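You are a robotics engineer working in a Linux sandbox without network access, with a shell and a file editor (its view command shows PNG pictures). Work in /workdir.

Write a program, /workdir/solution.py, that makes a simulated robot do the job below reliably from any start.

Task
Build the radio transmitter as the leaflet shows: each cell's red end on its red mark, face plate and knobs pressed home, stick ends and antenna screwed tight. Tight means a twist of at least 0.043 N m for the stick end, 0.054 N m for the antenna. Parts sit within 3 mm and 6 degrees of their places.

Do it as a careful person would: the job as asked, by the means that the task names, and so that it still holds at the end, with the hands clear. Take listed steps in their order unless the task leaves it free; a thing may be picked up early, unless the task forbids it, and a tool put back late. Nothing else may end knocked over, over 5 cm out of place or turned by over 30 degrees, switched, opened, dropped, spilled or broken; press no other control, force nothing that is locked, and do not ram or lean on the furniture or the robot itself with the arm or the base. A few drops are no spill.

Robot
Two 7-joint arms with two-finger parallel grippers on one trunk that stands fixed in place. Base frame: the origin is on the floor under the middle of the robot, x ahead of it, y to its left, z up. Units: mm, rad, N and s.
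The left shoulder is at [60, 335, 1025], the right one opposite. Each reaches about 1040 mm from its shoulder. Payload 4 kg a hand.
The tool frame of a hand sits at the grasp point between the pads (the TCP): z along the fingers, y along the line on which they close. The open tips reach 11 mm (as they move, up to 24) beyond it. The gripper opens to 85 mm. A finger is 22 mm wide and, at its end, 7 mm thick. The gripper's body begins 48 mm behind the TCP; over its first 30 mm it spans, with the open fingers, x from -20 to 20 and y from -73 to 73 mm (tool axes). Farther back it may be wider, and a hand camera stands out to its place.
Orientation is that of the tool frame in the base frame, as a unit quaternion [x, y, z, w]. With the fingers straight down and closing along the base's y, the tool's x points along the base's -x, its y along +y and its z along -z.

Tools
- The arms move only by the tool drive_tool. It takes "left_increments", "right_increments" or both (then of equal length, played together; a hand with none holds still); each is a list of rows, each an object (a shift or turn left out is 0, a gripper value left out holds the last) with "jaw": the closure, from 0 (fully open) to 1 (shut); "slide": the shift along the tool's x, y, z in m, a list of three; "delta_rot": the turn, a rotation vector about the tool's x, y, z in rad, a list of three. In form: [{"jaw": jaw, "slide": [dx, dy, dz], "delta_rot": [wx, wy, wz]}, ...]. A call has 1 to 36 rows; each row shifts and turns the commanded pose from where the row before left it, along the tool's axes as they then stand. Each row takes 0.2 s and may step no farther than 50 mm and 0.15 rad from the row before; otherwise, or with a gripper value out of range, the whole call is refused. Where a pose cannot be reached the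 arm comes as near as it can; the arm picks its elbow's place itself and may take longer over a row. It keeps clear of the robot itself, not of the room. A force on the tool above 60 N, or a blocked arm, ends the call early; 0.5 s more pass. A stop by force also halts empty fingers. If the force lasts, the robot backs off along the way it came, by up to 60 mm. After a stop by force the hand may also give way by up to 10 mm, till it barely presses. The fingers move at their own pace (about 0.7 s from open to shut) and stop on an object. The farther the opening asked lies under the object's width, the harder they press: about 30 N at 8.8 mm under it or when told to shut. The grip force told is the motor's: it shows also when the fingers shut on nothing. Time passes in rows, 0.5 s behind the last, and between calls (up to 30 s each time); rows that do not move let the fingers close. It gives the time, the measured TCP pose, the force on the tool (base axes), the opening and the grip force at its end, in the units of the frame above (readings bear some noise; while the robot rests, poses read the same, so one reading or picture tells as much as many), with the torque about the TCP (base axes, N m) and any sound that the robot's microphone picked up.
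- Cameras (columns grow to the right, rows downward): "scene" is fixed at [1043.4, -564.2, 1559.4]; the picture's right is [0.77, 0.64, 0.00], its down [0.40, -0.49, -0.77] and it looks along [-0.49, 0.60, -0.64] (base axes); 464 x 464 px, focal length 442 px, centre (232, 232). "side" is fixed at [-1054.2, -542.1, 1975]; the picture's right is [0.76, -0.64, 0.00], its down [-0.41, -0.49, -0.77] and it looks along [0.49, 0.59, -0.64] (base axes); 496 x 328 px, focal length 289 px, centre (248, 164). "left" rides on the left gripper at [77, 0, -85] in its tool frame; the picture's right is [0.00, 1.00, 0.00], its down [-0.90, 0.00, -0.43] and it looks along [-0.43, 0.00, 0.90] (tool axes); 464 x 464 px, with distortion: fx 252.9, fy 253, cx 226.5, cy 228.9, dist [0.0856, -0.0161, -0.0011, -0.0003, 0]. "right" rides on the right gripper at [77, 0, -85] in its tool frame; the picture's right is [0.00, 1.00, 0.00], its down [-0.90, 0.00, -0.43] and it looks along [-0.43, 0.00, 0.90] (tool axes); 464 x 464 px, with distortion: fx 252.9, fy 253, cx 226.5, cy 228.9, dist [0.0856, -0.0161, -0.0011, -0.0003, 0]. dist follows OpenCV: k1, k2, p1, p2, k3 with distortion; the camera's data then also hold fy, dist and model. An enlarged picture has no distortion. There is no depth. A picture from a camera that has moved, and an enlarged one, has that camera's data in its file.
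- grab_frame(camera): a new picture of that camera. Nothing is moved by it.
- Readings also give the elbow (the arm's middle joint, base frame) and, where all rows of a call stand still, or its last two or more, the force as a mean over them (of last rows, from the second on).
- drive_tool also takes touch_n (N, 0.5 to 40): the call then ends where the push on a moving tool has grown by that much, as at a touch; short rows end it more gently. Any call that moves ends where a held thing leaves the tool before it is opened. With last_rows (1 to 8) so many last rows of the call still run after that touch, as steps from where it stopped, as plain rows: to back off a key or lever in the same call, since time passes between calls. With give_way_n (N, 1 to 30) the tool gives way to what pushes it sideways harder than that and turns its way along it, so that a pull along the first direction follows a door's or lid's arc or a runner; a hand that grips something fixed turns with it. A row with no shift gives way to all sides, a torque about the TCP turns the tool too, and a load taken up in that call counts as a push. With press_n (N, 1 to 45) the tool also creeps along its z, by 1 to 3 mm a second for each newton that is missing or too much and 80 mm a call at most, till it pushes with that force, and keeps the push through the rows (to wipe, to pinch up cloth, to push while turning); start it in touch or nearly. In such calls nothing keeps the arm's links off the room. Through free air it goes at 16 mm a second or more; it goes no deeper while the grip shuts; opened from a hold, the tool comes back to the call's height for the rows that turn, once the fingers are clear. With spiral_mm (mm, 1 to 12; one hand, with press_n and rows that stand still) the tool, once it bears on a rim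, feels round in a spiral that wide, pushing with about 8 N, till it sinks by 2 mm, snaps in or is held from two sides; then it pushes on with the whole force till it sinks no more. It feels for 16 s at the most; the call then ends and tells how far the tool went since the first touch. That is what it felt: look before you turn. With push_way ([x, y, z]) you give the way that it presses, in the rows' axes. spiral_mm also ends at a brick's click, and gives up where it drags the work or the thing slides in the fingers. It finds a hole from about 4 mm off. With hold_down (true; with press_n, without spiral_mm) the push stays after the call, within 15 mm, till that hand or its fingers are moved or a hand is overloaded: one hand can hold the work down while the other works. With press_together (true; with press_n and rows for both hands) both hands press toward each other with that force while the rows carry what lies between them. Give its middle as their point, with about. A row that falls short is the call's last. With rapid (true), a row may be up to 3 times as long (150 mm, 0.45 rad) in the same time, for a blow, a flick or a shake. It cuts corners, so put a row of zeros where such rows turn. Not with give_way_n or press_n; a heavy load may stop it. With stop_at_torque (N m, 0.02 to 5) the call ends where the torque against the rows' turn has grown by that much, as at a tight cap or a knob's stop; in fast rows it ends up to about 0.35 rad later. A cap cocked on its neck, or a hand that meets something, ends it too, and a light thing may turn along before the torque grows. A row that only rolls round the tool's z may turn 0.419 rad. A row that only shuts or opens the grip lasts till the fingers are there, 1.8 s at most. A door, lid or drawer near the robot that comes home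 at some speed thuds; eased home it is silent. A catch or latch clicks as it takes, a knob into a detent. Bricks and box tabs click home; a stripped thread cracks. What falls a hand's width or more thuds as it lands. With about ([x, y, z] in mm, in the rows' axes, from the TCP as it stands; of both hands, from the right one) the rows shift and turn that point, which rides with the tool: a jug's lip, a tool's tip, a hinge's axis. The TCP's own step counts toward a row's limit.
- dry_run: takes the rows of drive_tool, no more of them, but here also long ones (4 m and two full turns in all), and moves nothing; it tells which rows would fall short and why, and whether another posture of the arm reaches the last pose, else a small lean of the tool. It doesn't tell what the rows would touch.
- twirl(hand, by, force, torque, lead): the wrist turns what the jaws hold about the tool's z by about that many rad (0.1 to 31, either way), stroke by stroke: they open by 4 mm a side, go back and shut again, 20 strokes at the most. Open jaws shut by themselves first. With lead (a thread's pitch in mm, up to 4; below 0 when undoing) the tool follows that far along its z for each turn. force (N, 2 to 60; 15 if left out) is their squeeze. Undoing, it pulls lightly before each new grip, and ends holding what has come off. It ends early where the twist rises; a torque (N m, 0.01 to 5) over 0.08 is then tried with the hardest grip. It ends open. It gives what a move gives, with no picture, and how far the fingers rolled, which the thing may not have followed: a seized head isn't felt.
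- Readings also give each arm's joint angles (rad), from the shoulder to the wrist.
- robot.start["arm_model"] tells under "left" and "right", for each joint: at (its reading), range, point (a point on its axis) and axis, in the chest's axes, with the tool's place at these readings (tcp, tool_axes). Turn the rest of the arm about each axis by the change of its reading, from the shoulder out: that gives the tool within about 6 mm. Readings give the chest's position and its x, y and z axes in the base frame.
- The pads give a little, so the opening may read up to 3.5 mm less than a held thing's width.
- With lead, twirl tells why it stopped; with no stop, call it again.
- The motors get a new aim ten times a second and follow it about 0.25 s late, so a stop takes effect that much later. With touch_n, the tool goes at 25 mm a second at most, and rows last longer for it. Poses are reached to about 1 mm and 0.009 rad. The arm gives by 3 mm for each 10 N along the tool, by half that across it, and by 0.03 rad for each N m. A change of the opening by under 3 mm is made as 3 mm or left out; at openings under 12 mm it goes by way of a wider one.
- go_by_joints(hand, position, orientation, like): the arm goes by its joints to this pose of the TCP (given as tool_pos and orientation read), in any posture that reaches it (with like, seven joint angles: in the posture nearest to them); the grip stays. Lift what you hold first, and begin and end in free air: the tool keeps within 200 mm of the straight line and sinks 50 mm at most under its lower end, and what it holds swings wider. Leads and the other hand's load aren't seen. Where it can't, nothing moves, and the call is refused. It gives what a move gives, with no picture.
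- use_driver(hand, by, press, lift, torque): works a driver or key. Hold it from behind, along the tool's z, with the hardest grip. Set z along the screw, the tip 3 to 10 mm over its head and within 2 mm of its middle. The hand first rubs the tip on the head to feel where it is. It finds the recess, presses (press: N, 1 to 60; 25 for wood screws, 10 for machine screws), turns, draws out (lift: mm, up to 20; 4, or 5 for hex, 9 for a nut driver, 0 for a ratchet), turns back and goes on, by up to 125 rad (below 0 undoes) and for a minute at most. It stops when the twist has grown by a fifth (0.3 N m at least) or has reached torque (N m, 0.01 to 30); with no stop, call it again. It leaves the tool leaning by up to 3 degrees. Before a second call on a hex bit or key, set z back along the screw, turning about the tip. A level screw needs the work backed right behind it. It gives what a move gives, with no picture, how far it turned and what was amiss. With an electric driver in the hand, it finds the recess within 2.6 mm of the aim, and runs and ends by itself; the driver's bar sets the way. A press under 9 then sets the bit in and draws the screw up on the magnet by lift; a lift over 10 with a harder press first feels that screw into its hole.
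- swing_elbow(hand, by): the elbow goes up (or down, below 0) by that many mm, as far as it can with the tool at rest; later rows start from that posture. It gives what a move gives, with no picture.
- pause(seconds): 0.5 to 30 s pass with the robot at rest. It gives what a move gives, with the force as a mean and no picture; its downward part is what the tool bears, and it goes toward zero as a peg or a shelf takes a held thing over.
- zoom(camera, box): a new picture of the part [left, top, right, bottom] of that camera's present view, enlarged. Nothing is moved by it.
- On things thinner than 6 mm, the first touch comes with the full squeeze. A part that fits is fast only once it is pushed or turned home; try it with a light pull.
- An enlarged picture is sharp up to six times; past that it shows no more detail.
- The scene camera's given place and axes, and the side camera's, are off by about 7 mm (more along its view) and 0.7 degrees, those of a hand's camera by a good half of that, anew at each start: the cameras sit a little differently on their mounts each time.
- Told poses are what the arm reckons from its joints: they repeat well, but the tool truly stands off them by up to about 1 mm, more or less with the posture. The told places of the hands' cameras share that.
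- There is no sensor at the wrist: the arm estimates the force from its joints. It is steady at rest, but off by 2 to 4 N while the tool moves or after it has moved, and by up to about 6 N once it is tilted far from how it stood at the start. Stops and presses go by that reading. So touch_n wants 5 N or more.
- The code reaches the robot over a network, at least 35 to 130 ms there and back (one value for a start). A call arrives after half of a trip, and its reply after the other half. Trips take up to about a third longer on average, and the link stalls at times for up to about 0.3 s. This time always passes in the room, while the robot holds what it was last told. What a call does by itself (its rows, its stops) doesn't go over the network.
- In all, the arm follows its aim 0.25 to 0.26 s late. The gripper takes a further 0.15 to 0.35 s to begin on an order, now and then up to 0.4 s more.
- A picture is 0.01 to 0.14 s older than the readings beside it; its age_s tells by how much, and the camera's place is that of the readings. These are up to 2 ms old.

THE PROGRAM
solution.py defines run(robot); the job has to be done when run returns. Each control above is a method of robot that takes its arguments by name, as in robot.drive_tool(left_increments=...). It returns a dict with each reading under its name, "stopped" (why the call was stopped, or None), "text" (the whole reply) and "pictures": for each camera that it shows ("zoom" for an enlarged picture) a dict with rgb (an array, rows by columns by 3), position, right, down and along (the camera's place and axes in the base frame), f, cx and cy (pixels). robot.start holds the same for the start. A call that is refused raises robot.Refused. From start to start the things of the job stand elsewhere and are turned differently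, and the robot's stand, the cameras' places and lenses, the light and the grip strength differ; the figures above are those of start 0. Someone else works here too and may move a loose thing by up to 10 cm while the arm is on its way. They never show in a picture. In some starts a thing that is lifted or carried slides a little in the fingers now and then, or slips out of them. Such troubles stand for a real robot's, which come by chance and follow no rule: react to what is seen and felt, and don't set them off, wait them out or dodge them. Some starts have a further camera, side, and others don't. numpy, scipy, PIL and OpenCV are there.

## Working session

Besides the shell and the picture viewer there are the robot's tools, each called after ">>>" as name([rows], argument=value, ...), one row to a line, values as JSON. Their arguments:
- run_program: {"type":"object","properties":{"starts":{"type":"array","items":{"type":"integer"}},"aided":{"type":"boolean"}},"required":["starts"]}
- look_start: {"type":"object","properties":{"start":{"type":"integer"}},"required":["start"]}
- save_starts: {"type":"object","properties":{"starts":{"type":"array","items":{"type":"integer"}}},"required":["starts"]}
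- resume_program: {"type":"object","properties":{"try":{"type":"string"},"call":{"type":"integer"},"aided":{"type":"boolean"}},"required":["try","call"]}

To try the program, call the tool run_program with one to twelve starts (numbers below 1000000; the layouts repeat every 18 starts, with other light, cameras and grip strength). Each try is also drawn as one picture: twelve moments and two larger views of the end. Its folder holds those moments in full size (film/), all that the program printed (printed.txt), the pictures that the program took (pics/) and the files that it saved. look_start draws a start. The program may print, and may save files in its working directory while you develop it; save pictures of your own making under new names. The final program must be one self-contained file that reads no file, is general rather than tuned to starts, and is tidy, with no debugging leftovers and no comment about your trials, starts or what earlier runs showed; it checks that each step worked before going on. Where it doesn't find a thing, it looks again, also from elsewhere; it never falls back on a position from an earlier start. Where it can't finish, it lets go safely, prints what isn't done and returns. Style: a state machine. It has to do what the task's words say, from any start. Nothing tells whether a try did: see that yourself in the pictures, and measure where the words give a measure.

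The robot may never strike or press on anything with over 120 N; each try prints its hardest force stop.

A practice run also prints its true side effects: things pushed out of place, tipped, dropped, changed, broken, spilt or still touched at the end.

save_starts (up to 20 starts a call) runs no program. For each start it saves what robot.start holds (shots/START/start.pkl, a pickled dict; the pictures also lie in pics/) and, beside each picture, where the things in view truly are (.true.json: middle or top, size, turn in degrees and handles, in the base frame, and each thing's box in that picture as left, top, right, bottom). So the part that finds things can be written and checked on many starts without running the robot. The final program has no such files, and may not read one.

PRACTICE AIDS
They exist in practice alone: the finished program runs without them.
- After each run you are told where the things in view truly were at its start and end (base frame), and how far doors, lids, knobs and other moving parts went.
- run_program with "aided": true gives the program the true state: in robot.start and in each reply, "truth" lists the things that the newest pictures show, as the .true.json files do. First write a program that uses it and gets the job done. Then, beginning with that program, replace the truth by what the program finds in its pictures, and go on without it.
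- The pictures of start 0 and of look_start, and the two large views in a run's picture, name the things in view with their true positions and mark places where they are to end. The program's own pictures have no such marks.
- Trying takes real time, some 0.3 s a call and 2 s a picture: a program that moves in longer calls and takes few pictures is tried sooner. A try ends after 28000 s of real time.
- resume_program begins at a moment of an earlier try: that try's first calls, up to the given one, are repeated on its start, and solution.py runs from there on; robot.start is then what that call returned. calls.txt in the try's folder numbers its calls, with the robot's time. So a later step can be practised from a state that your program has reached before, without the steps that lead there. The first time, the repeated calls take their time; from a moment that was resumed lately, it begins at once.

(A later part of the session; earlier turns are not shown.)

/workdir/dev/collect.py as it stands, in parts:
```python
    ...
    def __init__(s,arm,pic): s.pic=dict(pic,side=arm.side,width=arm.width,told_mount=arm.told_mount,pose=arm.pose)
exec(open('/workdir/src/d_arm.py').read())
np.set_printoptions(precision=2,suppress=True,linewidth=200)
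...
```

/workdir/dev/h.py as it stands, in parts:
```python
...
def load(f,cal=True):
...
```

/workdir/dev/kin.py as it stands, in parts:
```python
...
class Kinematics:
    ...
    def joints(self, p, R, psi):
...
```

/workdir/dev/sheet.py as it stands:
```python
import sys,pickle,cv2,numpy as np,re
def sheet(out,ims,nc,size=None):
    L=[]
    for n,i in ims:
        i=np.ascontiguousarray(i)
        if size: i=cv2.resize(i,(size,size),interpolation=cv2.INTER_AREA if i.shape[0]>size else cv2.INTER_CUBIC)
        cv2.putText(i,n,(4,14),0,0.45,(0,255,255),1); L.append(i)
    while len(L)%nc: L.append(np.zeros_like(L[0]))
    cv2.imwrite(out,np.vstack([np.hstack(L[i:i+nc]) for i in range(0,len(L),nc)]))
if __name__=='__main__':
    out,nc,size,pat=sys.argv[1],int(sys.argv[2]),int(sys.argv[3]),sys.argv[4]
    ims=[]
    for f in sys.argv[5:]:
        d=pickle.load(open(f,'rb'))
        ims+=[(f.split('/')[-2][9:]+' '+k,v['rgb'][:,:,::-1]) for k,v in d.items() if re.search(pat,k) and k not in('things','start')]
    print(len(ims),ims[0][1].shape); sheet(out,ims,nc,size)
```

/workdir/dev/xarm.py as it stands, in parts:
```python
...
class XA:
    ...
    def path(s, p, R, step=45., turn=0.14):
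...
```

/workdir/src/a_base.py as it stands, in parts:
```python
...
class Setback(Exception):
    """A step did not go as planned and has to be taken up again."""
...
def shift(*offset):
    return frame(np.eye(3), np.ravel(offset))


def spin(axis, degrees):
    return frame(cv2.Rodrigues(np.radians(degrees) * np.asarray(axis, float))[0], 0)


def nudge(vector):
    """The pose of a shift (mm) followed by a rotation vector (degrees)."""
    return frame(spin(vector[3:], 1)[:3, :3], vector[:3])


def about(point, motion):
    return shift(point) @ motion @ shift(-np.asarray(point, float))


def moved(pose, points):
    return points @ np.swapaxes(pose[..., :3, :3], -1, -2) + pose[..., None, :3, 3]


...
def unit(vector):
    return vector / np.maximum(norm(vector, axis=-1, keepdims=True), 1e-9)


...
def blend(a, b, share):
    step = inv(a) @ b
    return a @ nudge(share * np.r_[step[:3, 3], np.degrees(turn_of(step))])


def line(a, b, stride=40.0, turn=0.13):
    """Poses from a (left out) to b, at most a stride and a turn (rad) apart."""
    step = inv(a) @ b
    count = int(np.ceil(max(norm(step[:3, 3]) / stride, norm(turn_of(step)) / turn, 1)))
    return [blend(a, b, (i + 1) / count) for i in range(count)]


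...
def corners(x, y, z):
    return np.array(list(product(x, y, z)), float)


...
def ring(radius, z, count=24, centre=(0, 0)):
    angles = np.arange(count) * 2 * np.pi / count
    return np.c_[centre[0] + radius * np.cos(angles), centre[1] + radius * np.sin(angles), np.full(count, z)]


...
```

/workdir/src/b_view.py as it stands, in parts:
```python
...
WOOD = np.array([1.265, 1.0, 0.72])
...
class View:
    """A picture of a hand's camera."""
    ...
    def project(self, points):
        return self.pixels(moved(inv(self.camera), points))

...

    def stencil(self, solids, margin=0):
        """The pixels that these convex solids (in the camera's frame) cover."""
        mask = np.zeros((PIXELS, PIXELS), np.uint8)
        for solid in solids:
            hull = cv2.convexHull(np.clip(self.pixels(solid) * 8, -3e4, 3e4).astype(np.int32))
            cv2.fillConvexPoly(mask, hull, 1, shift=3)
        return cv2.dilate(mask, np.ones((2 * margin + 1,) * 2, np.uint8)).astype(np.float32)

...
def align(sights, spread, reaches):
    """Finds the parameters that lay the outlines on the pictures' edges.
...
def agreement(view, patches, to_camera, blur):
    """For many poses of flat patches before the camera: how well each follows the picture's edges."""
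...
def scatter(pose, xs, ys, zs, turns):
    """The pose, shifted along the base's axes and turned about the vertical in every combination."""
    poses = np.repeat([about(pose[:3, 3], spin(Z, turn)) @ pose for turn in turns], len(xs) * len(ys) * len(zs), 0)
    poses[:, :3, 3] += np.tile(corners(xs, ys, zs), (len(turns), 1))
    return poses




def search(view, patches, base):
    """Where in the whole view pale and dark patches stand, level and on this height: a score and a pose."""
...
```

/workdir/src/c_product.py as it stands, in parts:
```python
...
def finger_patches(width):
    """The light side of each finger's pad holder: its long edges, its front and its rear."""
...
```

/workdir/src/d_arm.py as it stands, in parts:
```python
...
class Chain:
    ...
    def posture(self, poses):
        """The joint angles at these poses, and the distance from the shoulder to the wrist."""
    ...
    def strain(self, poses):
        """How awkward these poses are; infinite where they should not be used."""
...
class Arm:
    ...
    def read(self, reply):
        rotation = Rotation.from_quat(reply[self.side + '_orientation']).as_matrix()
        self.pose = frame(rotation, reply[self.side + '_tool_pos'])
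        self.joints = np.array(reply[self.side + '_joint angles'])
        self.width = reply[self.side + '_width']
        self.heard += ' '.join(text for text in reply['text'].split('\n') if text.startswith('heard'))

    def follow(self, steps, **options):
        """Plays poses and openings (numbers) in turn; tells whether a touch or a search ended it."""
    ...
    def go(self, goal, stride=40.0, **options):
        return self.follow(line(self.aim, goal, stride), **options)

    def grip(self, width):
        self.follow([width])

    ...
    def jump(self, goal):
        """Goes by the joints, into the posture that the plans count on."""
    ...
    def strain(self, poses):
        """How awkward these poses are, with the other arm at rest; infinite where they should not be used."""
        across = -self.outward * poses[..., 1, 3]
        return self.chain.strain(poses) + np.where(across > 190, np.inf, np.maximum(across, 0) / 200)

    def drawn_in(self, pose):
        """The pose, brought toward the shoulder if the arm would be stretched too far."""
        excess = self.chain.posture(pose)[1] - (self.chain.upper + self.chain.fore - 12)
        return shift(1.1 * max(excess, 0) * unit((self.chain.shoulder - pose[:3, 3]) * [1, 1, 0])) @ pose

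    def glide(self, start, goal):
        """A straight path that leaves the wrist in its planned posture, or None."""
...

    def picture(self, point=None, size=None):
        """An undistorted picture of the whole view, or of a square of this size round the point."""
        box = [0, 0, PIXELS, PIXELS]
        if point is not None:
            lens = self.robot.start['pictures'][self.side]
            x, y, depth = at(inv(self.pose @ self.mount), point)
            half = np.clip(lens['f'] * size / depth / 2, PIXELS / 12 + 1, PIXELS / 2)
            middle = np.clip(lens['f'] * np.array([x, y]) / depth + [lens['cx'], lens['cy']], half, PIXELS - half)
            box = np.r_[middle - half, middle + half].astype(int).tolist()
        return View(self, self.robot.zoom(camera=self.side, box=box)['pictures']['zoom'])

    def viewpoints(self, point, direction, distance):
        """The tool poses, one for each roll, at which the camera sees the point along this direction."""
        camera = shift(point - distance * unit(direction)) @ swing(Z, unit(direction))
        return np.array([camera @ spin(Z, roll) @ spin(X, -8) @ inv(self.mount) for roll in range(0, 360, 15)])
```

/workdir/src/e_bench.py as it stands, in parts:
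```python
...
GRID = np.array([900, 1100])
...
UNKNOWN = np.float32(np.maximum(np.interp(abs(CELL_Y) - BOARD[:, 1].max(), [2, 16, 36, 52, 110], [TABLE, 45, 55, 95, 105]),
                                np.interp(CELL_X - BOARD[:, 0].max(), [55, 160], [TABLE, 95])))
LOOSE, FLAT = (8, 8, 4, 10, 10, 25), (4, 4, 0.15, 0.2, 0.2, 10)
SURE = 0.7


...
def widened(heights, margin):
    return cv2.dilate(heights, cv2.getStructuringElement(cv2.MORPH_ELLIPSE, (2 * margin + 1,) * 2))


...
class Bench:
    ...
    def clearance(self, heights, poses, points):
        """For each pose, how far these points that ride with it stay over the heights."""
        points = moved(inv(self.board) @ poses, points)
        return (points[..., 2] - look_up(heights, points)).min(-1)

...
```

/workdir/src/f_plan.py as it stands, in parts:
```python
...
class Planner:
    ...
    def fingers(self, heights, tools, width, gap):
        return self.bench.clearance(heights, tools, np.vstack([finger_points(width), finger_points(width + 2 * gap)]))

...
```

```bash
cd /workdir && grep -n "stop_at_torque\|twirl" runs/01[34]_start0/solution.py | cut -c1-260; grep -n "turned\|twirl\|STOP\|stop" runs/01[34]_start0/log.txt | cut -c1-260 | tail -30; cat dev/xarm.py | sed -n 1,60p | cut -c1-220
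```

```text
runs/013_start0/solution.py:10:        arc(R,S,-110,stop_at_torque=0.06,tag='turn'); print('turned',np.degrees(rotvec(R.R@y.T)),file=log); R.truth('stick end'); L.zoom_at([*S,815],60,f'u{i:02}')
runs/014_start0/solution.py:14:        R.fine(pose(S,802,Rg),Rg); turn(-110,stop_at_torque=tq)
runs/014_start0/solution.py:17:        turn(-110,**({'stop_at_torque':tq} if tq else {})); R.truth('stick end'); R.jaw(23)
runs/013_start0/log.txt:5:turned [  -0.51   -0.53 -110.1 ]
runs/013_start0/log.txt:12:turned [  -0.19   -0.19 -110.25]
runs/013_start0/log.txt:19:turned [  -0.57   -0.47 -110.1 ]
runs/013_start0/log.txt:26:turned [  -0.68   -0.23 -109.96]
runs/013_start0/log.txt:32:r turn t 371.6 [709.7 -58.5 836.8] e [ -1.8 -11.3   0.2] [  0.3   0.6 100.1] F [0.6 0.2 0.7] M [-0.16  0.09  0.06] w 14.7 29.6 stopped in row 3 (right hand): the torque grew by the amount asked
runs/013_start0/log.txt:33:turned [ 0.03  0.17 -9.71]
runs/014_start0/log.txt:4:r turn t 376.0 [713.1 -57.7 837.3] e [ 2.5 -9.8 -0.3] [ -0.   -0.3 109.2] F [-0.3 -0.4  0.5] M [-0.01 -0.07 -0.08] w 23.2 0.0 stopped in row 2 (right hand): the torque grew by the amount asked
runs/014_start0/log.txt:5:turned -0.8 {'stop_at_torque': 0.03}
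runs/014_start0/log.txt:9:turned -109.8 {'stop_at_torque': 0.06}
runs/014_start0/log.txt:12:r turn t 387.0 [712.8 -57.7 837.5] e [ 2.2 -9.8 -0.1] [  0.6   0.2 106.7] F [-0.2  0.1  0.5] M [-0.07 -0.09  0.1 ] w 23.2 0.1 stopped in row 2 (right hand): the torque grew by the amount asked
runs/014_start0/log.txt:13:turned -3.0 {'stop_at_torque': 0.06}
runs/014_start0/log.txt:17:turned -109.8 {'stop_at_torque': 0.1}
runs/014_start0/log.txt:21:r turn t 403.0 [710.9 -47.2 837.4] e [ 0.3  0.7 -0.2] [-0.   0.2  0.1] F [-1.2  1.   0.3] M [-0.23 -0.22  0.07] w 14.7 30.2 stopped in row 14 (right hand): the torque grew by the amount asked
runs/014_start0/log.txt:22:turned -110.2 {'stop_at_torque': 0.06}
runs/014_start0/log.txt:29:r turn t 411.3 [712.2 -58.  838. ] e [  1.6 -10.1   0.4] [  0.3   0.  105.5] F [ 0.1 -0.1  0.6] M [-0.06  0.   -0.02] w 14.7 29.3 stopped in row 2 (right hand): the torque grew by the amount asked
runs/014_start0/log.txt:30:turned -4.3 {'stop_at_torque': 0.1}
runs/014_start0/log.txt:38:turned -110.1 {'stop_at_torque': 0.15}
runs/014_start0/log.txt:45:r turn t 427.8 [712.  -57.7 838.2] e [ 1.4 -9.8  0.6] [ 0.5 -0.1 89.7] F [-0.3 -0.1  0.4] M [ 0.1   0.03 -0.13] w 14.7 29.7 stopped in row 4 (right hand): the torque grew by the amount asked
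runs/014_start0/log.txt:46:turned -20.4 {'stop_at_torque': 0.2}
runs/014_start0/log.txt:54:turned -110.0 {'stop_at_torque': 0.3}
runs/014_start0/log.txt:62:turned -110.2 {}
runs/014_start0/log.txt:70:turned -110.1 {}
runs/014_start0/log.txt:78:turned -110.0 {}
from kin import *
np.set_printoptions(precision=2,suppress=True,linewidth=200)
a_ = np.arctan2(0.43, 0.903)
CAMR = np.array([[0, 1, 0], [-np.cos(a_), 0, -np.sin(a_)], [-np.sin(a_), 0, np.cos(a_)]]).T
CAMP = np.array([77., 0, -85])
def tool(yaw, lean=0, towards=0):
    """yaw about z, then leaning so that the fingers point towards that heading"""
    return rz(towards) @ ry(-lean) @ rz(yaw - towards) @ DOWN
class XA:
    def __init__(s, robot, h, log):
        s.r, s.h, s.log = robot, h, log
        s.k = Kinematics(robot.start['arm_model'][h], np.array(robot.start['chest position']))
        s.take(robot.start); s.cmd = s.p.copy(), s.R.copy(); s.shots = {}
    def take(s, r):
        h = s.h; s.last = r
        s.p = np.array(r[h + '_tool_pos']); s.R = Rot.from_quat(r[h + '_orientation']).as_matrix()
        s.q = np.array(r[h + '_joint angles']); s.psi = s.k.swivel(s.p, s.R, np.array(r[h + '_elbow']))
        s.F = np.array(r[h + '_ft_force']); s.M = np.array(r[h + '_moment']); s.w = r[h + '_width']; s.g = r[h + '_grasp_force']
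    def rep(s, tag):
        print(s.h[0], tag, 't %.1f' % s.last['time'], s.p.round(1), 'e', (s.p - s.cmd[0]).round(1), np.degrees(rotvec(s.R @ s.cmd[1].T)).round(1), 'F', s.F, 'M', s.M, 'w', s.w, s.g, (s.last['stopped'] or '').replace('the
    def jump(s, p, R, psi=20):
        q, n = s.k.joints(np.array(p, float), R, np.radians(psi))
        s.take(s.r.go_by_joints(hand=s.h, position=list(map(float, p)), orientation=Rot.from_matrix(R).as_quat().tolist(), like=q.tolist()))
        s.cmd = np.array(p, float), R; s.rep('jump')
    def path(s, p, R, step=45., turn=0.14):
        p0, R0 = s.cmd; p = np.array(p, float)
        sw = swing(R0[:, 2], R[:, 2]); M = (rotv(sw) @ R0).T @ R
        phi0 = np.arctan2(M[1, 0], M[0, 0]); best = None
        for phi in (phi0, phi0 - 2 * np.pi * np.sign(phi0)):
            n = max(1, int(np.ceil(np.linalg.norm(p - p0) / step)), int(np.ceil((np.linalg.norm(sw) + abs(phi)) / turn)))
            t = np.arange(1, n + 1) / n
            P = p0 + t[:, None] * (p - p0); RR = np.array([rotv(sw * u) @ R0 @ rotv([0, 0, phi * u]) for u in t])
            q, d = s.k.joints(P, RR, s.psi)
            q7 = np.unwrap(np.r_[s.q[6], q[:, 6]])
            c = max(0, np.abs(q7).max() - 2.9) * 100 + abs(phi)
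            if best is None or c < best[0]: best = c, P, RR
        return list(zip(best[1], best[2]))
    def follow(s, poses, jaw=None, tag='go', **kw):
        p0, R0 = s.cmd; rows = []
        for p, R in poses:
            row = {'slide': (R0.T @ (p - p0) / 1000).tolist(), 'delta_rot': rotvec(R0.T @ R).tolist()}
            if jaw is not None: row['jaw'] = float(jaw)
            rows.append(row); p0, R0 = p, R
        for i in range(0, len(rows), 36):
            s.take(s.r.drive_tool(**{s.h + '_increments': rows[i:i + 36]}, **kw))
            s.cmd = poses[min(i + 35, len(rows) - 1)]
            s.rep(tag)
            extra = [l for l in s.last['text'].split('\n') if not l.startswith(('left_', 'right_', 'time', 'chest', 'left joints', 'right joints'))]
            extra=[e for e in extra if e and e!=s.last['stopped']]
            if extra: print('    ', extra, file=s.log, flush=True)
            if s.last['stopped'] or 'out of reach' in s.last['text']: s.cmd = s.p.copy(), s.R.copy(); break
    def go(s, p, R=None, step=45., turn=0.14, **kw):
        s.follow(s.path(p, s.cmd[1] if R is None else R, step, turn), **kw)
    def jaw(s, w):
        s.follow([s.cmd], jaw=np.clip(1 - w / 85., 0, 1), tag='jaw')
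    def px(s, P):
        q = (s.R @ CAMR).T @ (np.array(P, float) - s.p - s.R @ CAMP)
        return 226.5 + 252.9 * q[0] / q[2], 228.9 + 253 * q[1] / q[2], q[2]
    def zoom(s, box, name):
        r = s.r.zoom(camera=s.h, box=[int(b) for b in box]); pic = r['pictures']['zoom']
```

```bash
cd /workdir && grep -h "|" runs/*/log.txt | sed 's/.*w [0-9.]* [0-9.-]* //' | sed 's/[0-9.]\+/N/g' | sort | uniq -c | sort -rn | cut -c1-330 | head -20; echo; grep -ho "w [0-9.]* [0-9.-]* .\{3,\}" runs/*/log.txt | sed 's/^w [0-9.]* [0-9.-]* //' | sed 's/-\?[0-9.]\+/N/g' | sort | uniq -c | sort -rn | cut -c1-400 | head -20
```

```text
      9 stopped in row N (right hand): TOUCH
      6 stopped in row N (right hand): the torque grew by the amount asked
      4 stopped in row N (right hand): the force on the tool changed by as much as was asked; the commanded pose now lies on the row's line, as far along as the tool got
      1 stopped in row N (right hand): it sank and bears again, or is held from two sides
      1 stopped in row N (left hand): TOUCH
```

```bash
cd /workdir && grep -h "^     \[" runs/*/log.txt | sed 's/-\?[0-9]\+\(\.[0-9]*\)\?/N/g' | sort | uniq -c | sort -rn | cut -c1-500 | head -14; grep -h -B3 -A4 "sank" runs/*/log.txt | cut -c1-260; grep -h "down t\|press" runs/01[0-6]*/log.txt | cut -c1-200 | head -40
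```

```text
      4      ["stopped in row N (right hand): the force on the tool changed by as much as was asked; the commanded pose now lies on the row's line, as far along as the tool got"]
      2      ['right hand out of reach, approached as far as the arm can: row N (row N: joint N, N at its end (N is at the shoulder); short by N mm and N rad)']
      2      ['heard: snap']
      1      ['the right tool went since the first touch: [N, N, N]']
r down t 211.5 [711.2 -49.7 808. ] e [ 0.3 -0.4 19.9] [ 0.1 -0.3  0.2] F [-0.3  1.8  0. ] M [-0.09 -0.22 -0.04] w 42.1 29.3 stopped in row 8 (right hand): TOUCH
   TRUE {'name': 'stick gimbal', 'centre': [715.0, 42.0, 782.0], 'yaw': 90.0, 'tilt': 0, 'foot_top_z': [756.0, 809.0]}
   TRUE {'name': 'stick gimbal', 'centre': [717.0, -50.0, 793.0], 'yaw': -90.0, 'tilt': 0, 'foot_top_z': [767.0, 820.0]}
r spiral t 218.5 [707.8 -52.  797.1] e [ -3.4  -2.3 -10.9] [-0.1  0.2 -0.4] F [0.4 0.4 1.3] M [-0.19 -0.05 -0.02] w 42.1 29.6 stopped in row 2 (right hand): it sank and bears again, or is held from two sides
     ['the right tool went since the first touch: [-3.5, -2.4, -10.7]']
   TRUE {'name': 'stick gimbal', 'centre': [714.0, 41.0, 782.0], 'yaw': 90.0, 'tilt': 0, 'foot_top_z': [756.0, 809.0]}
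   TRUE {'name': 'stick gimbal', 'centre': [714.0, -53.0, 782.0], 'yaw': -90.0, 'tilt': 0, 'foot_top_z': [756.0, 809.0]}
   TRUE {'name': 'transmitter case', 'centre': [684.0, -5.0, 775.0], 'yaw': -90.0, 'tilt': 0, 'foot_top_z': [752.0, 799.0]}
r down t 282.6 [ 595.  -140.4  777.8] e [ 0.8  0.3 -0. ] [ 0.2 -0.2  0.1] F [-0.1  2.5  0.4] M [-0.34 -0.09 -0.15] w 26.9 0.0 
r down t 296.1 [ 681.  -189.7  784.3] e [-0.2  0.3  5.2] [ 0.  -0.2 -0.1] F [-0.7  3.   0.6] M [-0.36 -0.11 -0.23] w 14.7 29.4 stopped in row 14 (right hand): TOUCH
r down t 318.0 [712.8 -56.9 838.5] e [0.6 0.7 4.9] [ 0.2  0.2 -0. ] F [-2.  -0.6  3.4] M [ 0.01 -0.11  0.05] w 14.7 29.9 
r press t 323.3 [712.9 -56.8 838.5] e [0.7 0.8 4.9] [0.3 0.1 0. ] F [-2.3 -0.6  3.5] M [ 0.01 -0.13  0.05] w 14.7 29.7 
r down t 626.5 [617.4 -67.7 820.4] e [ 0.1 -0.1  4.4] [-0.1  0.  -0.2] F [-2.5 -0.5  1. ] M [ 0.1  -0.19 -0.07] w 27.1 30.1 stopped in row 16 (right hand): TOUCH
r press6 t 628.1 [617.5 -67.6 820.3] e [ 0.1  0.1 -0.1] [ 0.  -0.1  0.1] F [-4.  -1.   5.3] M [ 0.07 -0.19 -0.07] w 27.1 29.8 
r press10 t 629.8 [617.5 -67.5 820.2] e [ 0.   0.1 -0.1] [ 0.  -0.1 -0.1] F [-5.7 -1.6 10. ] M [ 0.06 -0.17 -0.06] w 27.1 29.9 
r press15 t 631.5 [617.5 -67.5 820. ] e [ 0.   0.  -0.2] [0.1 0.  0. ] F [-7.3 -2.3 14.7] M [ 0.07 -0.13 -0.06] w 27.1 29.6 
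r press20 t 633.2 [617.1 -67.3 818.6] e [-0.4  0.2 -1.4] [ 0.1 -0.1  0. ] F [-8.8 -3.4 19.8] M [-0.02 -0.01  0.09] w 27.1 30.4 
r press26 t 634.9 [618.9 -66.4 813.4] e [ 1.8  0.9 -5.2] [ 0.2 -0.3  0.1] F [-6.6 -1.1 22.1] M [ 0.   -0.15  0.16] w 27.1 29.3 
r down t 656.1 [757.2 -13.2 831. ] e [0.3 0.5 5. ] [-0.4  0.  -0.2] F [-0.7  0.6  1. ] M [0.13 0.15 0.1 ] w 13.6 30.0 stopped in row 18 (right hand): TOUCH
r press4 t 661.6 [757.3 -13.2 831. ] e [0.1 0.  0. ] [-0.  -0.   0.1] F [-2.7  0.   4.2] M [0.09 0.2  0.11] w 13.6 29.4 
```

```bash
cd /workdir && python - <<'EOF'
import cv2,sys
sys.path.insert(0,'dev')
from sheet import sheet
L=[(n,cv2.imread('runs/'+n+'.png')) for n in ('016_start0/k1','016_start0/k4','016_start0/k5','015_start0/a00','015_start0/b00','015_start0/a11')]
sheet('v/a.png',L,3,464)
EOF
```

```text
(no output)
```

View /workdir/v/a.png

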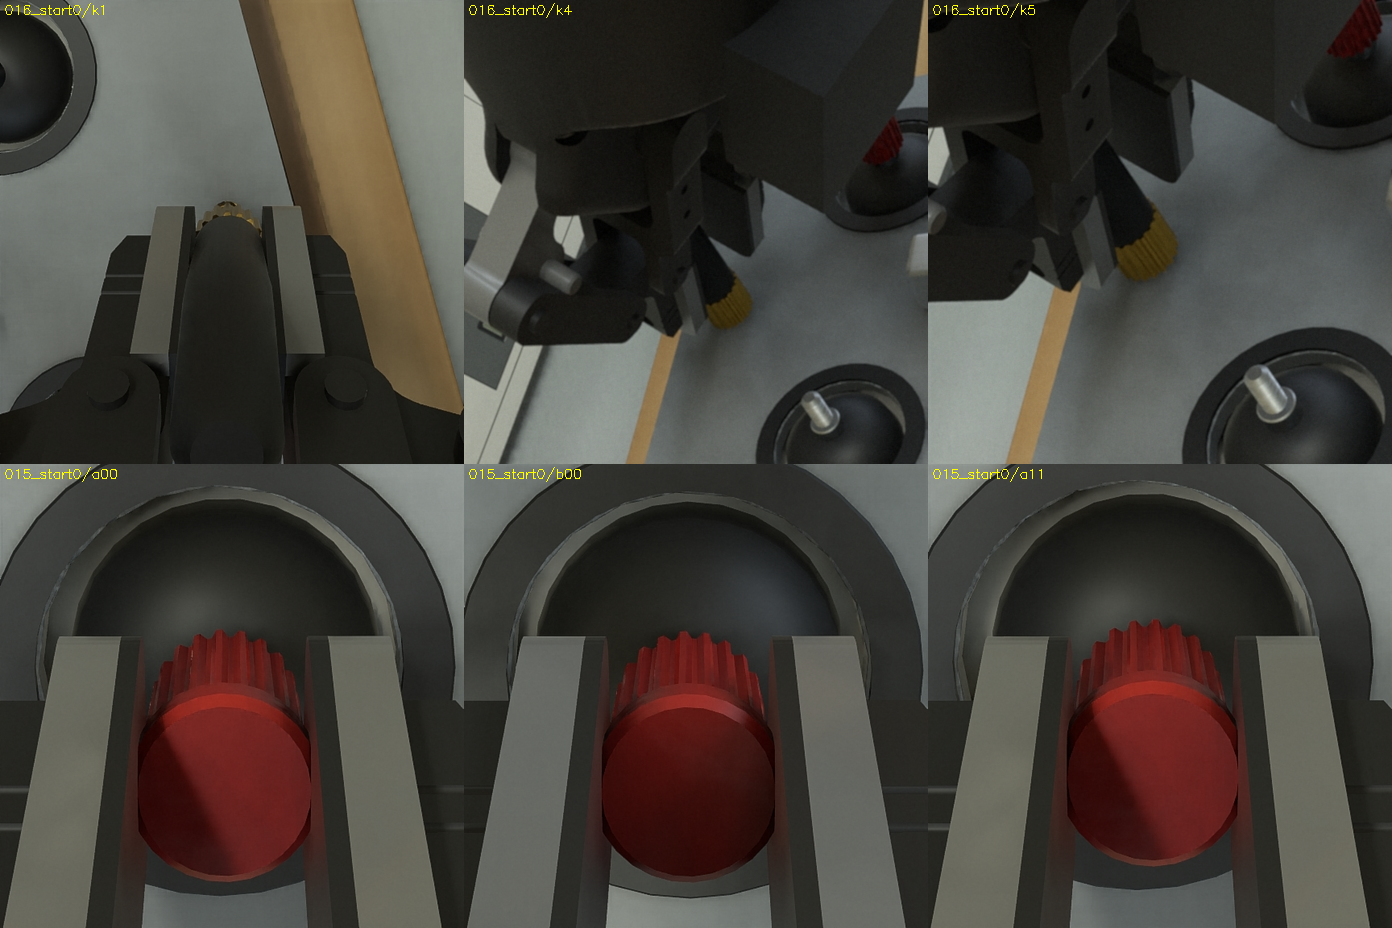

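```bash
cd /workdir && cat > src/g_crew.py <<'EOF'
# ---------------------------------------------------------------- getting about and looking

OPEN = 85.0
LADEN_HEIGHT, EMPTY_HEIGHT, JUMP_HEIGHT = 60, 100, 190
FACING_DOWN = spin(Y, -25) @ spin(Z, 180) @ FLIPPED
# roll, heading and lean of the tool, and the camera's distance
CASE_VIEWS = [(180, 0, 25, 270), (90, -20, 25, 300), (10, 0, 12, 300), (260, -20, 25, 300)]


def slanted(degrees, count=8):
    """Downward directions that lean by this much to all sides."""
    return unit(ring(np.tan(np.radians(degrees)), -1, count))


class Crew:
    """Both arms at the bench: one works while the other rests."""

    def __init__(self, robot):
        self.arms = [Arm(robot, side) for side in ('left', 'right')]
        self.bench = self.busy = None
        self.load = self.hold = None  # the thing in the busy hand, and its pose in the tool's frame

    def bulk(self, *widths):
        """Points on the hand at these openings, and on its load."""
        points = [part(width) for width in widths for part in (finger_points, hand_points)]
        return np.vstack(points + ([moved(self.hold, self.load.kind.skin)] if self.load else []))

    def roof(self):
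        """The heights that a hand has to stay over on its way."""
        things = [thing for thing in self.bench.things if thing is not self.load]
        return np.maximum(widened(self.bench.heights(things), 12), UNKNOWN) + 8

    def over(self, heights, pose, points):
        return shift(0, 0, max(-self.bench.clearance(heights, pose, points), 0)) @ pose

    def travel(self, arm, goal, width=None):
        """Takes the hand up, across and down to the goal; on the way it opens to this width."""
        if self.busy not in (arm, None):
            self.travel(self.busy, self.busy.rest)
        self.busy = arm
        width = width or arm.width
        roof, points = self.roof(), self.bulk(arm.width, width)
        cruise = 0 if norm((goal - arm.aim)[:2, 3]) < 90 else LADEN_HEIGHT if self.load else EMPTY_HEIGHT
        opening = [width] * bool(abs(width - arm.width) > 1.5)
        for extra in range(0, 151, 25):
            heights = np.maximum(roof + extra, cruise)
            start, end = (arm.drawn_in(self.over(heights, pose, points)) for pose in (arm.aim, goal))
            path = arm.glide(start, end)
            if path is None:
                break
            if self.bench.clearance(roof, np.array(path), points).min() > -4:
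                arm.follow(line(arm.aim, start) + opening + path + line(end, goal))
                return
        heights = np.full(GRID, JUMP_HEIGHT)
        start, end = (arm.drawn_in(self.over(heights, pose, np.zeros((1, 3)))) for pose in (arm.aim, goal))
        arm.follow(line(arm.aim, start) + opening)
        arm.jump(end)
        arm.go(goal)

    def viewpoint(self, point, directions, distance, arms=None):
        """The arm and the tool pose that see the point best along one of these directions, or None."""
        heights = self.bench.heights([thing for thing in self.bench.things if norm(thing.middle - point) > 12])
        rays = point - np.arange(14, 140, 4.0)[:, None] * unit(directions)[:, None]
        hidden = self.bench.clearance(heights, np.eye(4), rays) < 0
        roof, points, best = self.roof(), self.bulk(OPEN), (np.inf, None)
        for arm, (direction, blocked) in product(arms or self.arms, zip(directions, hidden)):
            tools = arm.viewpoints(point, direction, distance)
            costs = arm.strain(tools) + 0.3 * abs(arm.chain.posture(tools)[0][:, 4:] - arm.joints[4:]).sum(1) \
                + np.where(self.bench.clearance(roof, tools, points) < 0, np.inf, 0) + (arm is not self.busy) + 5 * blocked
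            if costs.min() < best[0]:
                best = (costs.min(), (arm, tools[costs.argmin()]))
        return best[1]

    def look(self, point, directions, size, distance=240, arms=None):
        """An enlarged picture of the point along one of these directions, or None if no hand gets there."""
        found = self.viewpoint(point, directions, distance, arms)
        if found is None:
            return None
        self.travel(*found, OPEN)
        return self.busy.picture(point, size)

    def overview(self, spot):
        """A picture of all that lies round this spot of the board."""
        goal = shift(at(self.bench.board, [*spot, 200])) @ FACING_DOWN
        arm = min(self.arms, key=lambda arm: arm.strain(goal) + (arm is not self.busy))
        self.travel(arm, arm.drawn_in(goal), OPEN)
        return arm.picture()

    def calibrate(self):
        """Finds the case, and where each camera truly sits on its hand; gives the pictures of the case."""
        for arm in self.arms:
            arm.jump(arm.rest)
        self.bench = self.busy = None
        cases, views = [], []
        for arm in self.arms:
            goal = shift(560, 200 * arm.outward, 950) @ FACING_DOWN
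            self.travel(arm, goal) if self.bench else arm.fly(goal)
            self.busy, fingers = arm, []
            for width, size in ((14, 70), (OPEN, 135)):
                arm.grip(width)
                fingers.append(arm.picture(arm.pose[:3, 3], size))
            fit_mount(arm, fingers)
            self.bench = self.bench or Bench(self.find_case(arm))
            views = self.case_views(arm)
            cases.append(fit_mount_and_case(arm, fingers, views, self.bench.case))
        self.bench = Bench(blend(*cases, 0.5))
        return views

    def find_case(self, arm):
        for x, y in product((600, 520, 680), (40, 200, -120)):
            arm.fly(arm.drawn_in(shift(x, y * arm.outward, 960) @ FACING_DOWN))
            view = arm.picture()
            score, pose = max((search(view, FRAMES, height) for height in range(704, 801, 8)), key=lambda found: found[0])
            if score > FOUND:
                return pose
        raise Setback('the case is not to be seen')

    def case_views(self, arm):
        middle, views = at(self.bench.case, [0, 0, 18]), []
        for roll, heading, lean, distance in CASE_VIEWS:
            turn = spin(Z, arm.outward * heading) @ spin(Y, -lean) @ spin(Z, arm.outward * (roll - heading)) @ FLIPPED
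            goal = shift(middle - at(turn @ arm.mount @ spin(X, 8), distance * Z)) @ turn
            if np.isfinite(arm.chain.strain(goal)):
                self.travel(arm, goal)
                views.append(arm.picture(middle, 250))
        return views


def finger_sights(fingers, mount):
    return [(view, finger_patches(min(view.width, OPEN)), lambda x: inv(mount(x)), lambda _, points: True)
            for view in fingers]


def fit_mount(arm, fingers):
    """Corrects the camera's place on the hand till the fingers are where the pictures show them."""
    across = np.arange(-14, 15)
    tools = scatter(inv(arm.told_mount), across, across, np.arange(-18, 19, 1.5), [-1, 0, 1])
    scores = sum(agreement(view, patches, tools, 0.5) for view, patches, _, _ in finger_sights(fingers, None))
    guess = inv(tools[scores.argmax()])
    x, support = align(finger_sights(fingers, lambda x: nudge(x) @ guess), [3, 3, 3, 0.4, 0.4, 0.4], (1.5, 1.2, 1, 0.7, 0.5))
    arm.mount = nudge(x) @ guess
    if support < 0.4:
        raise Setback(f'the {arm.side} camera does not show its fingers')


def fit_mount_and_case(arm, fingers, views, guess):
    """Turns the camera about the fingers till all its pictures agree on one pose of the case, and gives that."""
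    if len(views) < 2:
        raise Setback(f'the {arm.side} camera does not get round the case')
    across, first = np.arange(-10, 11), arm.mount
    cases = scatter(guess, across, across, [-8, -4, 0, 4, 8], [-2, -1, 0, 1, 2])
    guess = cases[agreement(views[0], FRAMES, inv(views[0].camera) @ cases, 0.8).argmax()]

    def mount(x):
        return about([11, 0, 5], nudge(x[:6])) @ first

    def case(x):
        return guess @ nudge([*x[6:9], 0, 0, x[9]])

    sights = [(view, CASE, lambda x, tool=view.tool: inv(tool @ mount(x)) @ case(x), View.shows) for view in views]
    x, support = align(finger_sights(fingers, mount) + sights, [0.03] * 3 + [1, 1, 1, 5, 5, 5, 2], (4, 3, 3, 2, 1.5, 1, 0.7))
    if support < 0.5:
        raise Setback(f'the {arm.side} camera does not show the case')
    arm.mount = mount(x)
    wood = moved(case(x), corners(range(-150, 111, 10), (-104, -100, 100, 104), [0]))
    arm.balance = np.float32(WOOD / np.nanmedian(np.vstack([view.colours(wood) for view in views]), axis=0))
    return case(x)


def red_ends(views, case):
    """For each cell's bay, to which side along the case's y its red mark lies."""
    def redness(bay, side):
        mark = moved(case, corners(range(-6, 7, 2), range(-4, 5, 2), [10]) + [bay[0], bay[1] + 27 * side, 0])
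        red, green, _ = np.nanmean(np.vstack([view.colours(mark) for view in views]), axis=0)
        return red / green

    return [max((-1, 1), key=lambda side: redness(bay, side)) for bay in BAYS]

EOF
python - <<'EOF'
import re
p='/workdir/src/b_view.py'; s=open(p).read()
s=s.replace('''    def stencil(self, solids, margin=0):''','''    def colours(self, points):
        return np.stack([self.read(self.rgb[..., i], self.project(points)) for i in range(3)], -1)

    def stencil(self, solids, margin=0):''')
s=s.replace("    return poses\n\n\n\n\ndef search","    return poses\n\n\ndef search")
s=s.rstrip('\n')+'\n\n\n'
open(p,'w').write(s)
p='/workdir/src/d_arm.py'; s=open(p).read()
s=s.replace('''    def picture(self, point=None''','''    def fly(self, goal):
        path = self.glide(self.aim, goal)
        self.follow(path) if path else self.jump(goal)

    def picture(self, point=None''')
open(p,'w').write(s)
p='/workdir/src/e_bench.py'; s=open(p).read()
s=s.replace("SURE = 0.7\n","SURE, FOUND = 0.7, 0.5  # the least scores of a fit and of a search\n")
open(p,'w').write(s)
EOF
for f in src/*.py; do echo $f $(tail -c 30 $f | od -c | tail -3 | head -2 | tr -s ' ' | tr '\n' ' '); done
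```

```text
src/a_base.py 0000000 f o r r a d i u s , z i 0000020 n p r o f i l e ] ) \n \n \n
src/b_view.py 0000000 i n ( Z , y a w ) ) \n 0000020 r e t u r n b e s t \n \n \n
src/c_product.py 0000000 3 3 . 8 9 ) ] \n r e t 0000020 u r n p a t c h e s \n \n \n
src/d_arm.py 0000000 r o l l i n r a n g e ( 0 , 0000020 3 6 0 , 1 5 ) ] ) \n \n \n
src/e_bench.py 0000000 1 6 0 ) , k e y = s e l f . 0000020 b e y o n d _ b o a r d ) \n
src/f_plan.py 0000000 l d o f t h e { t h i n g 0000020 . k i n d . n a m e } ' ) \n
src/g_crew.py 0000000 b a y , s i d e ) ) f o r 0000020 b a y i n B A Y S ] \n \n
```

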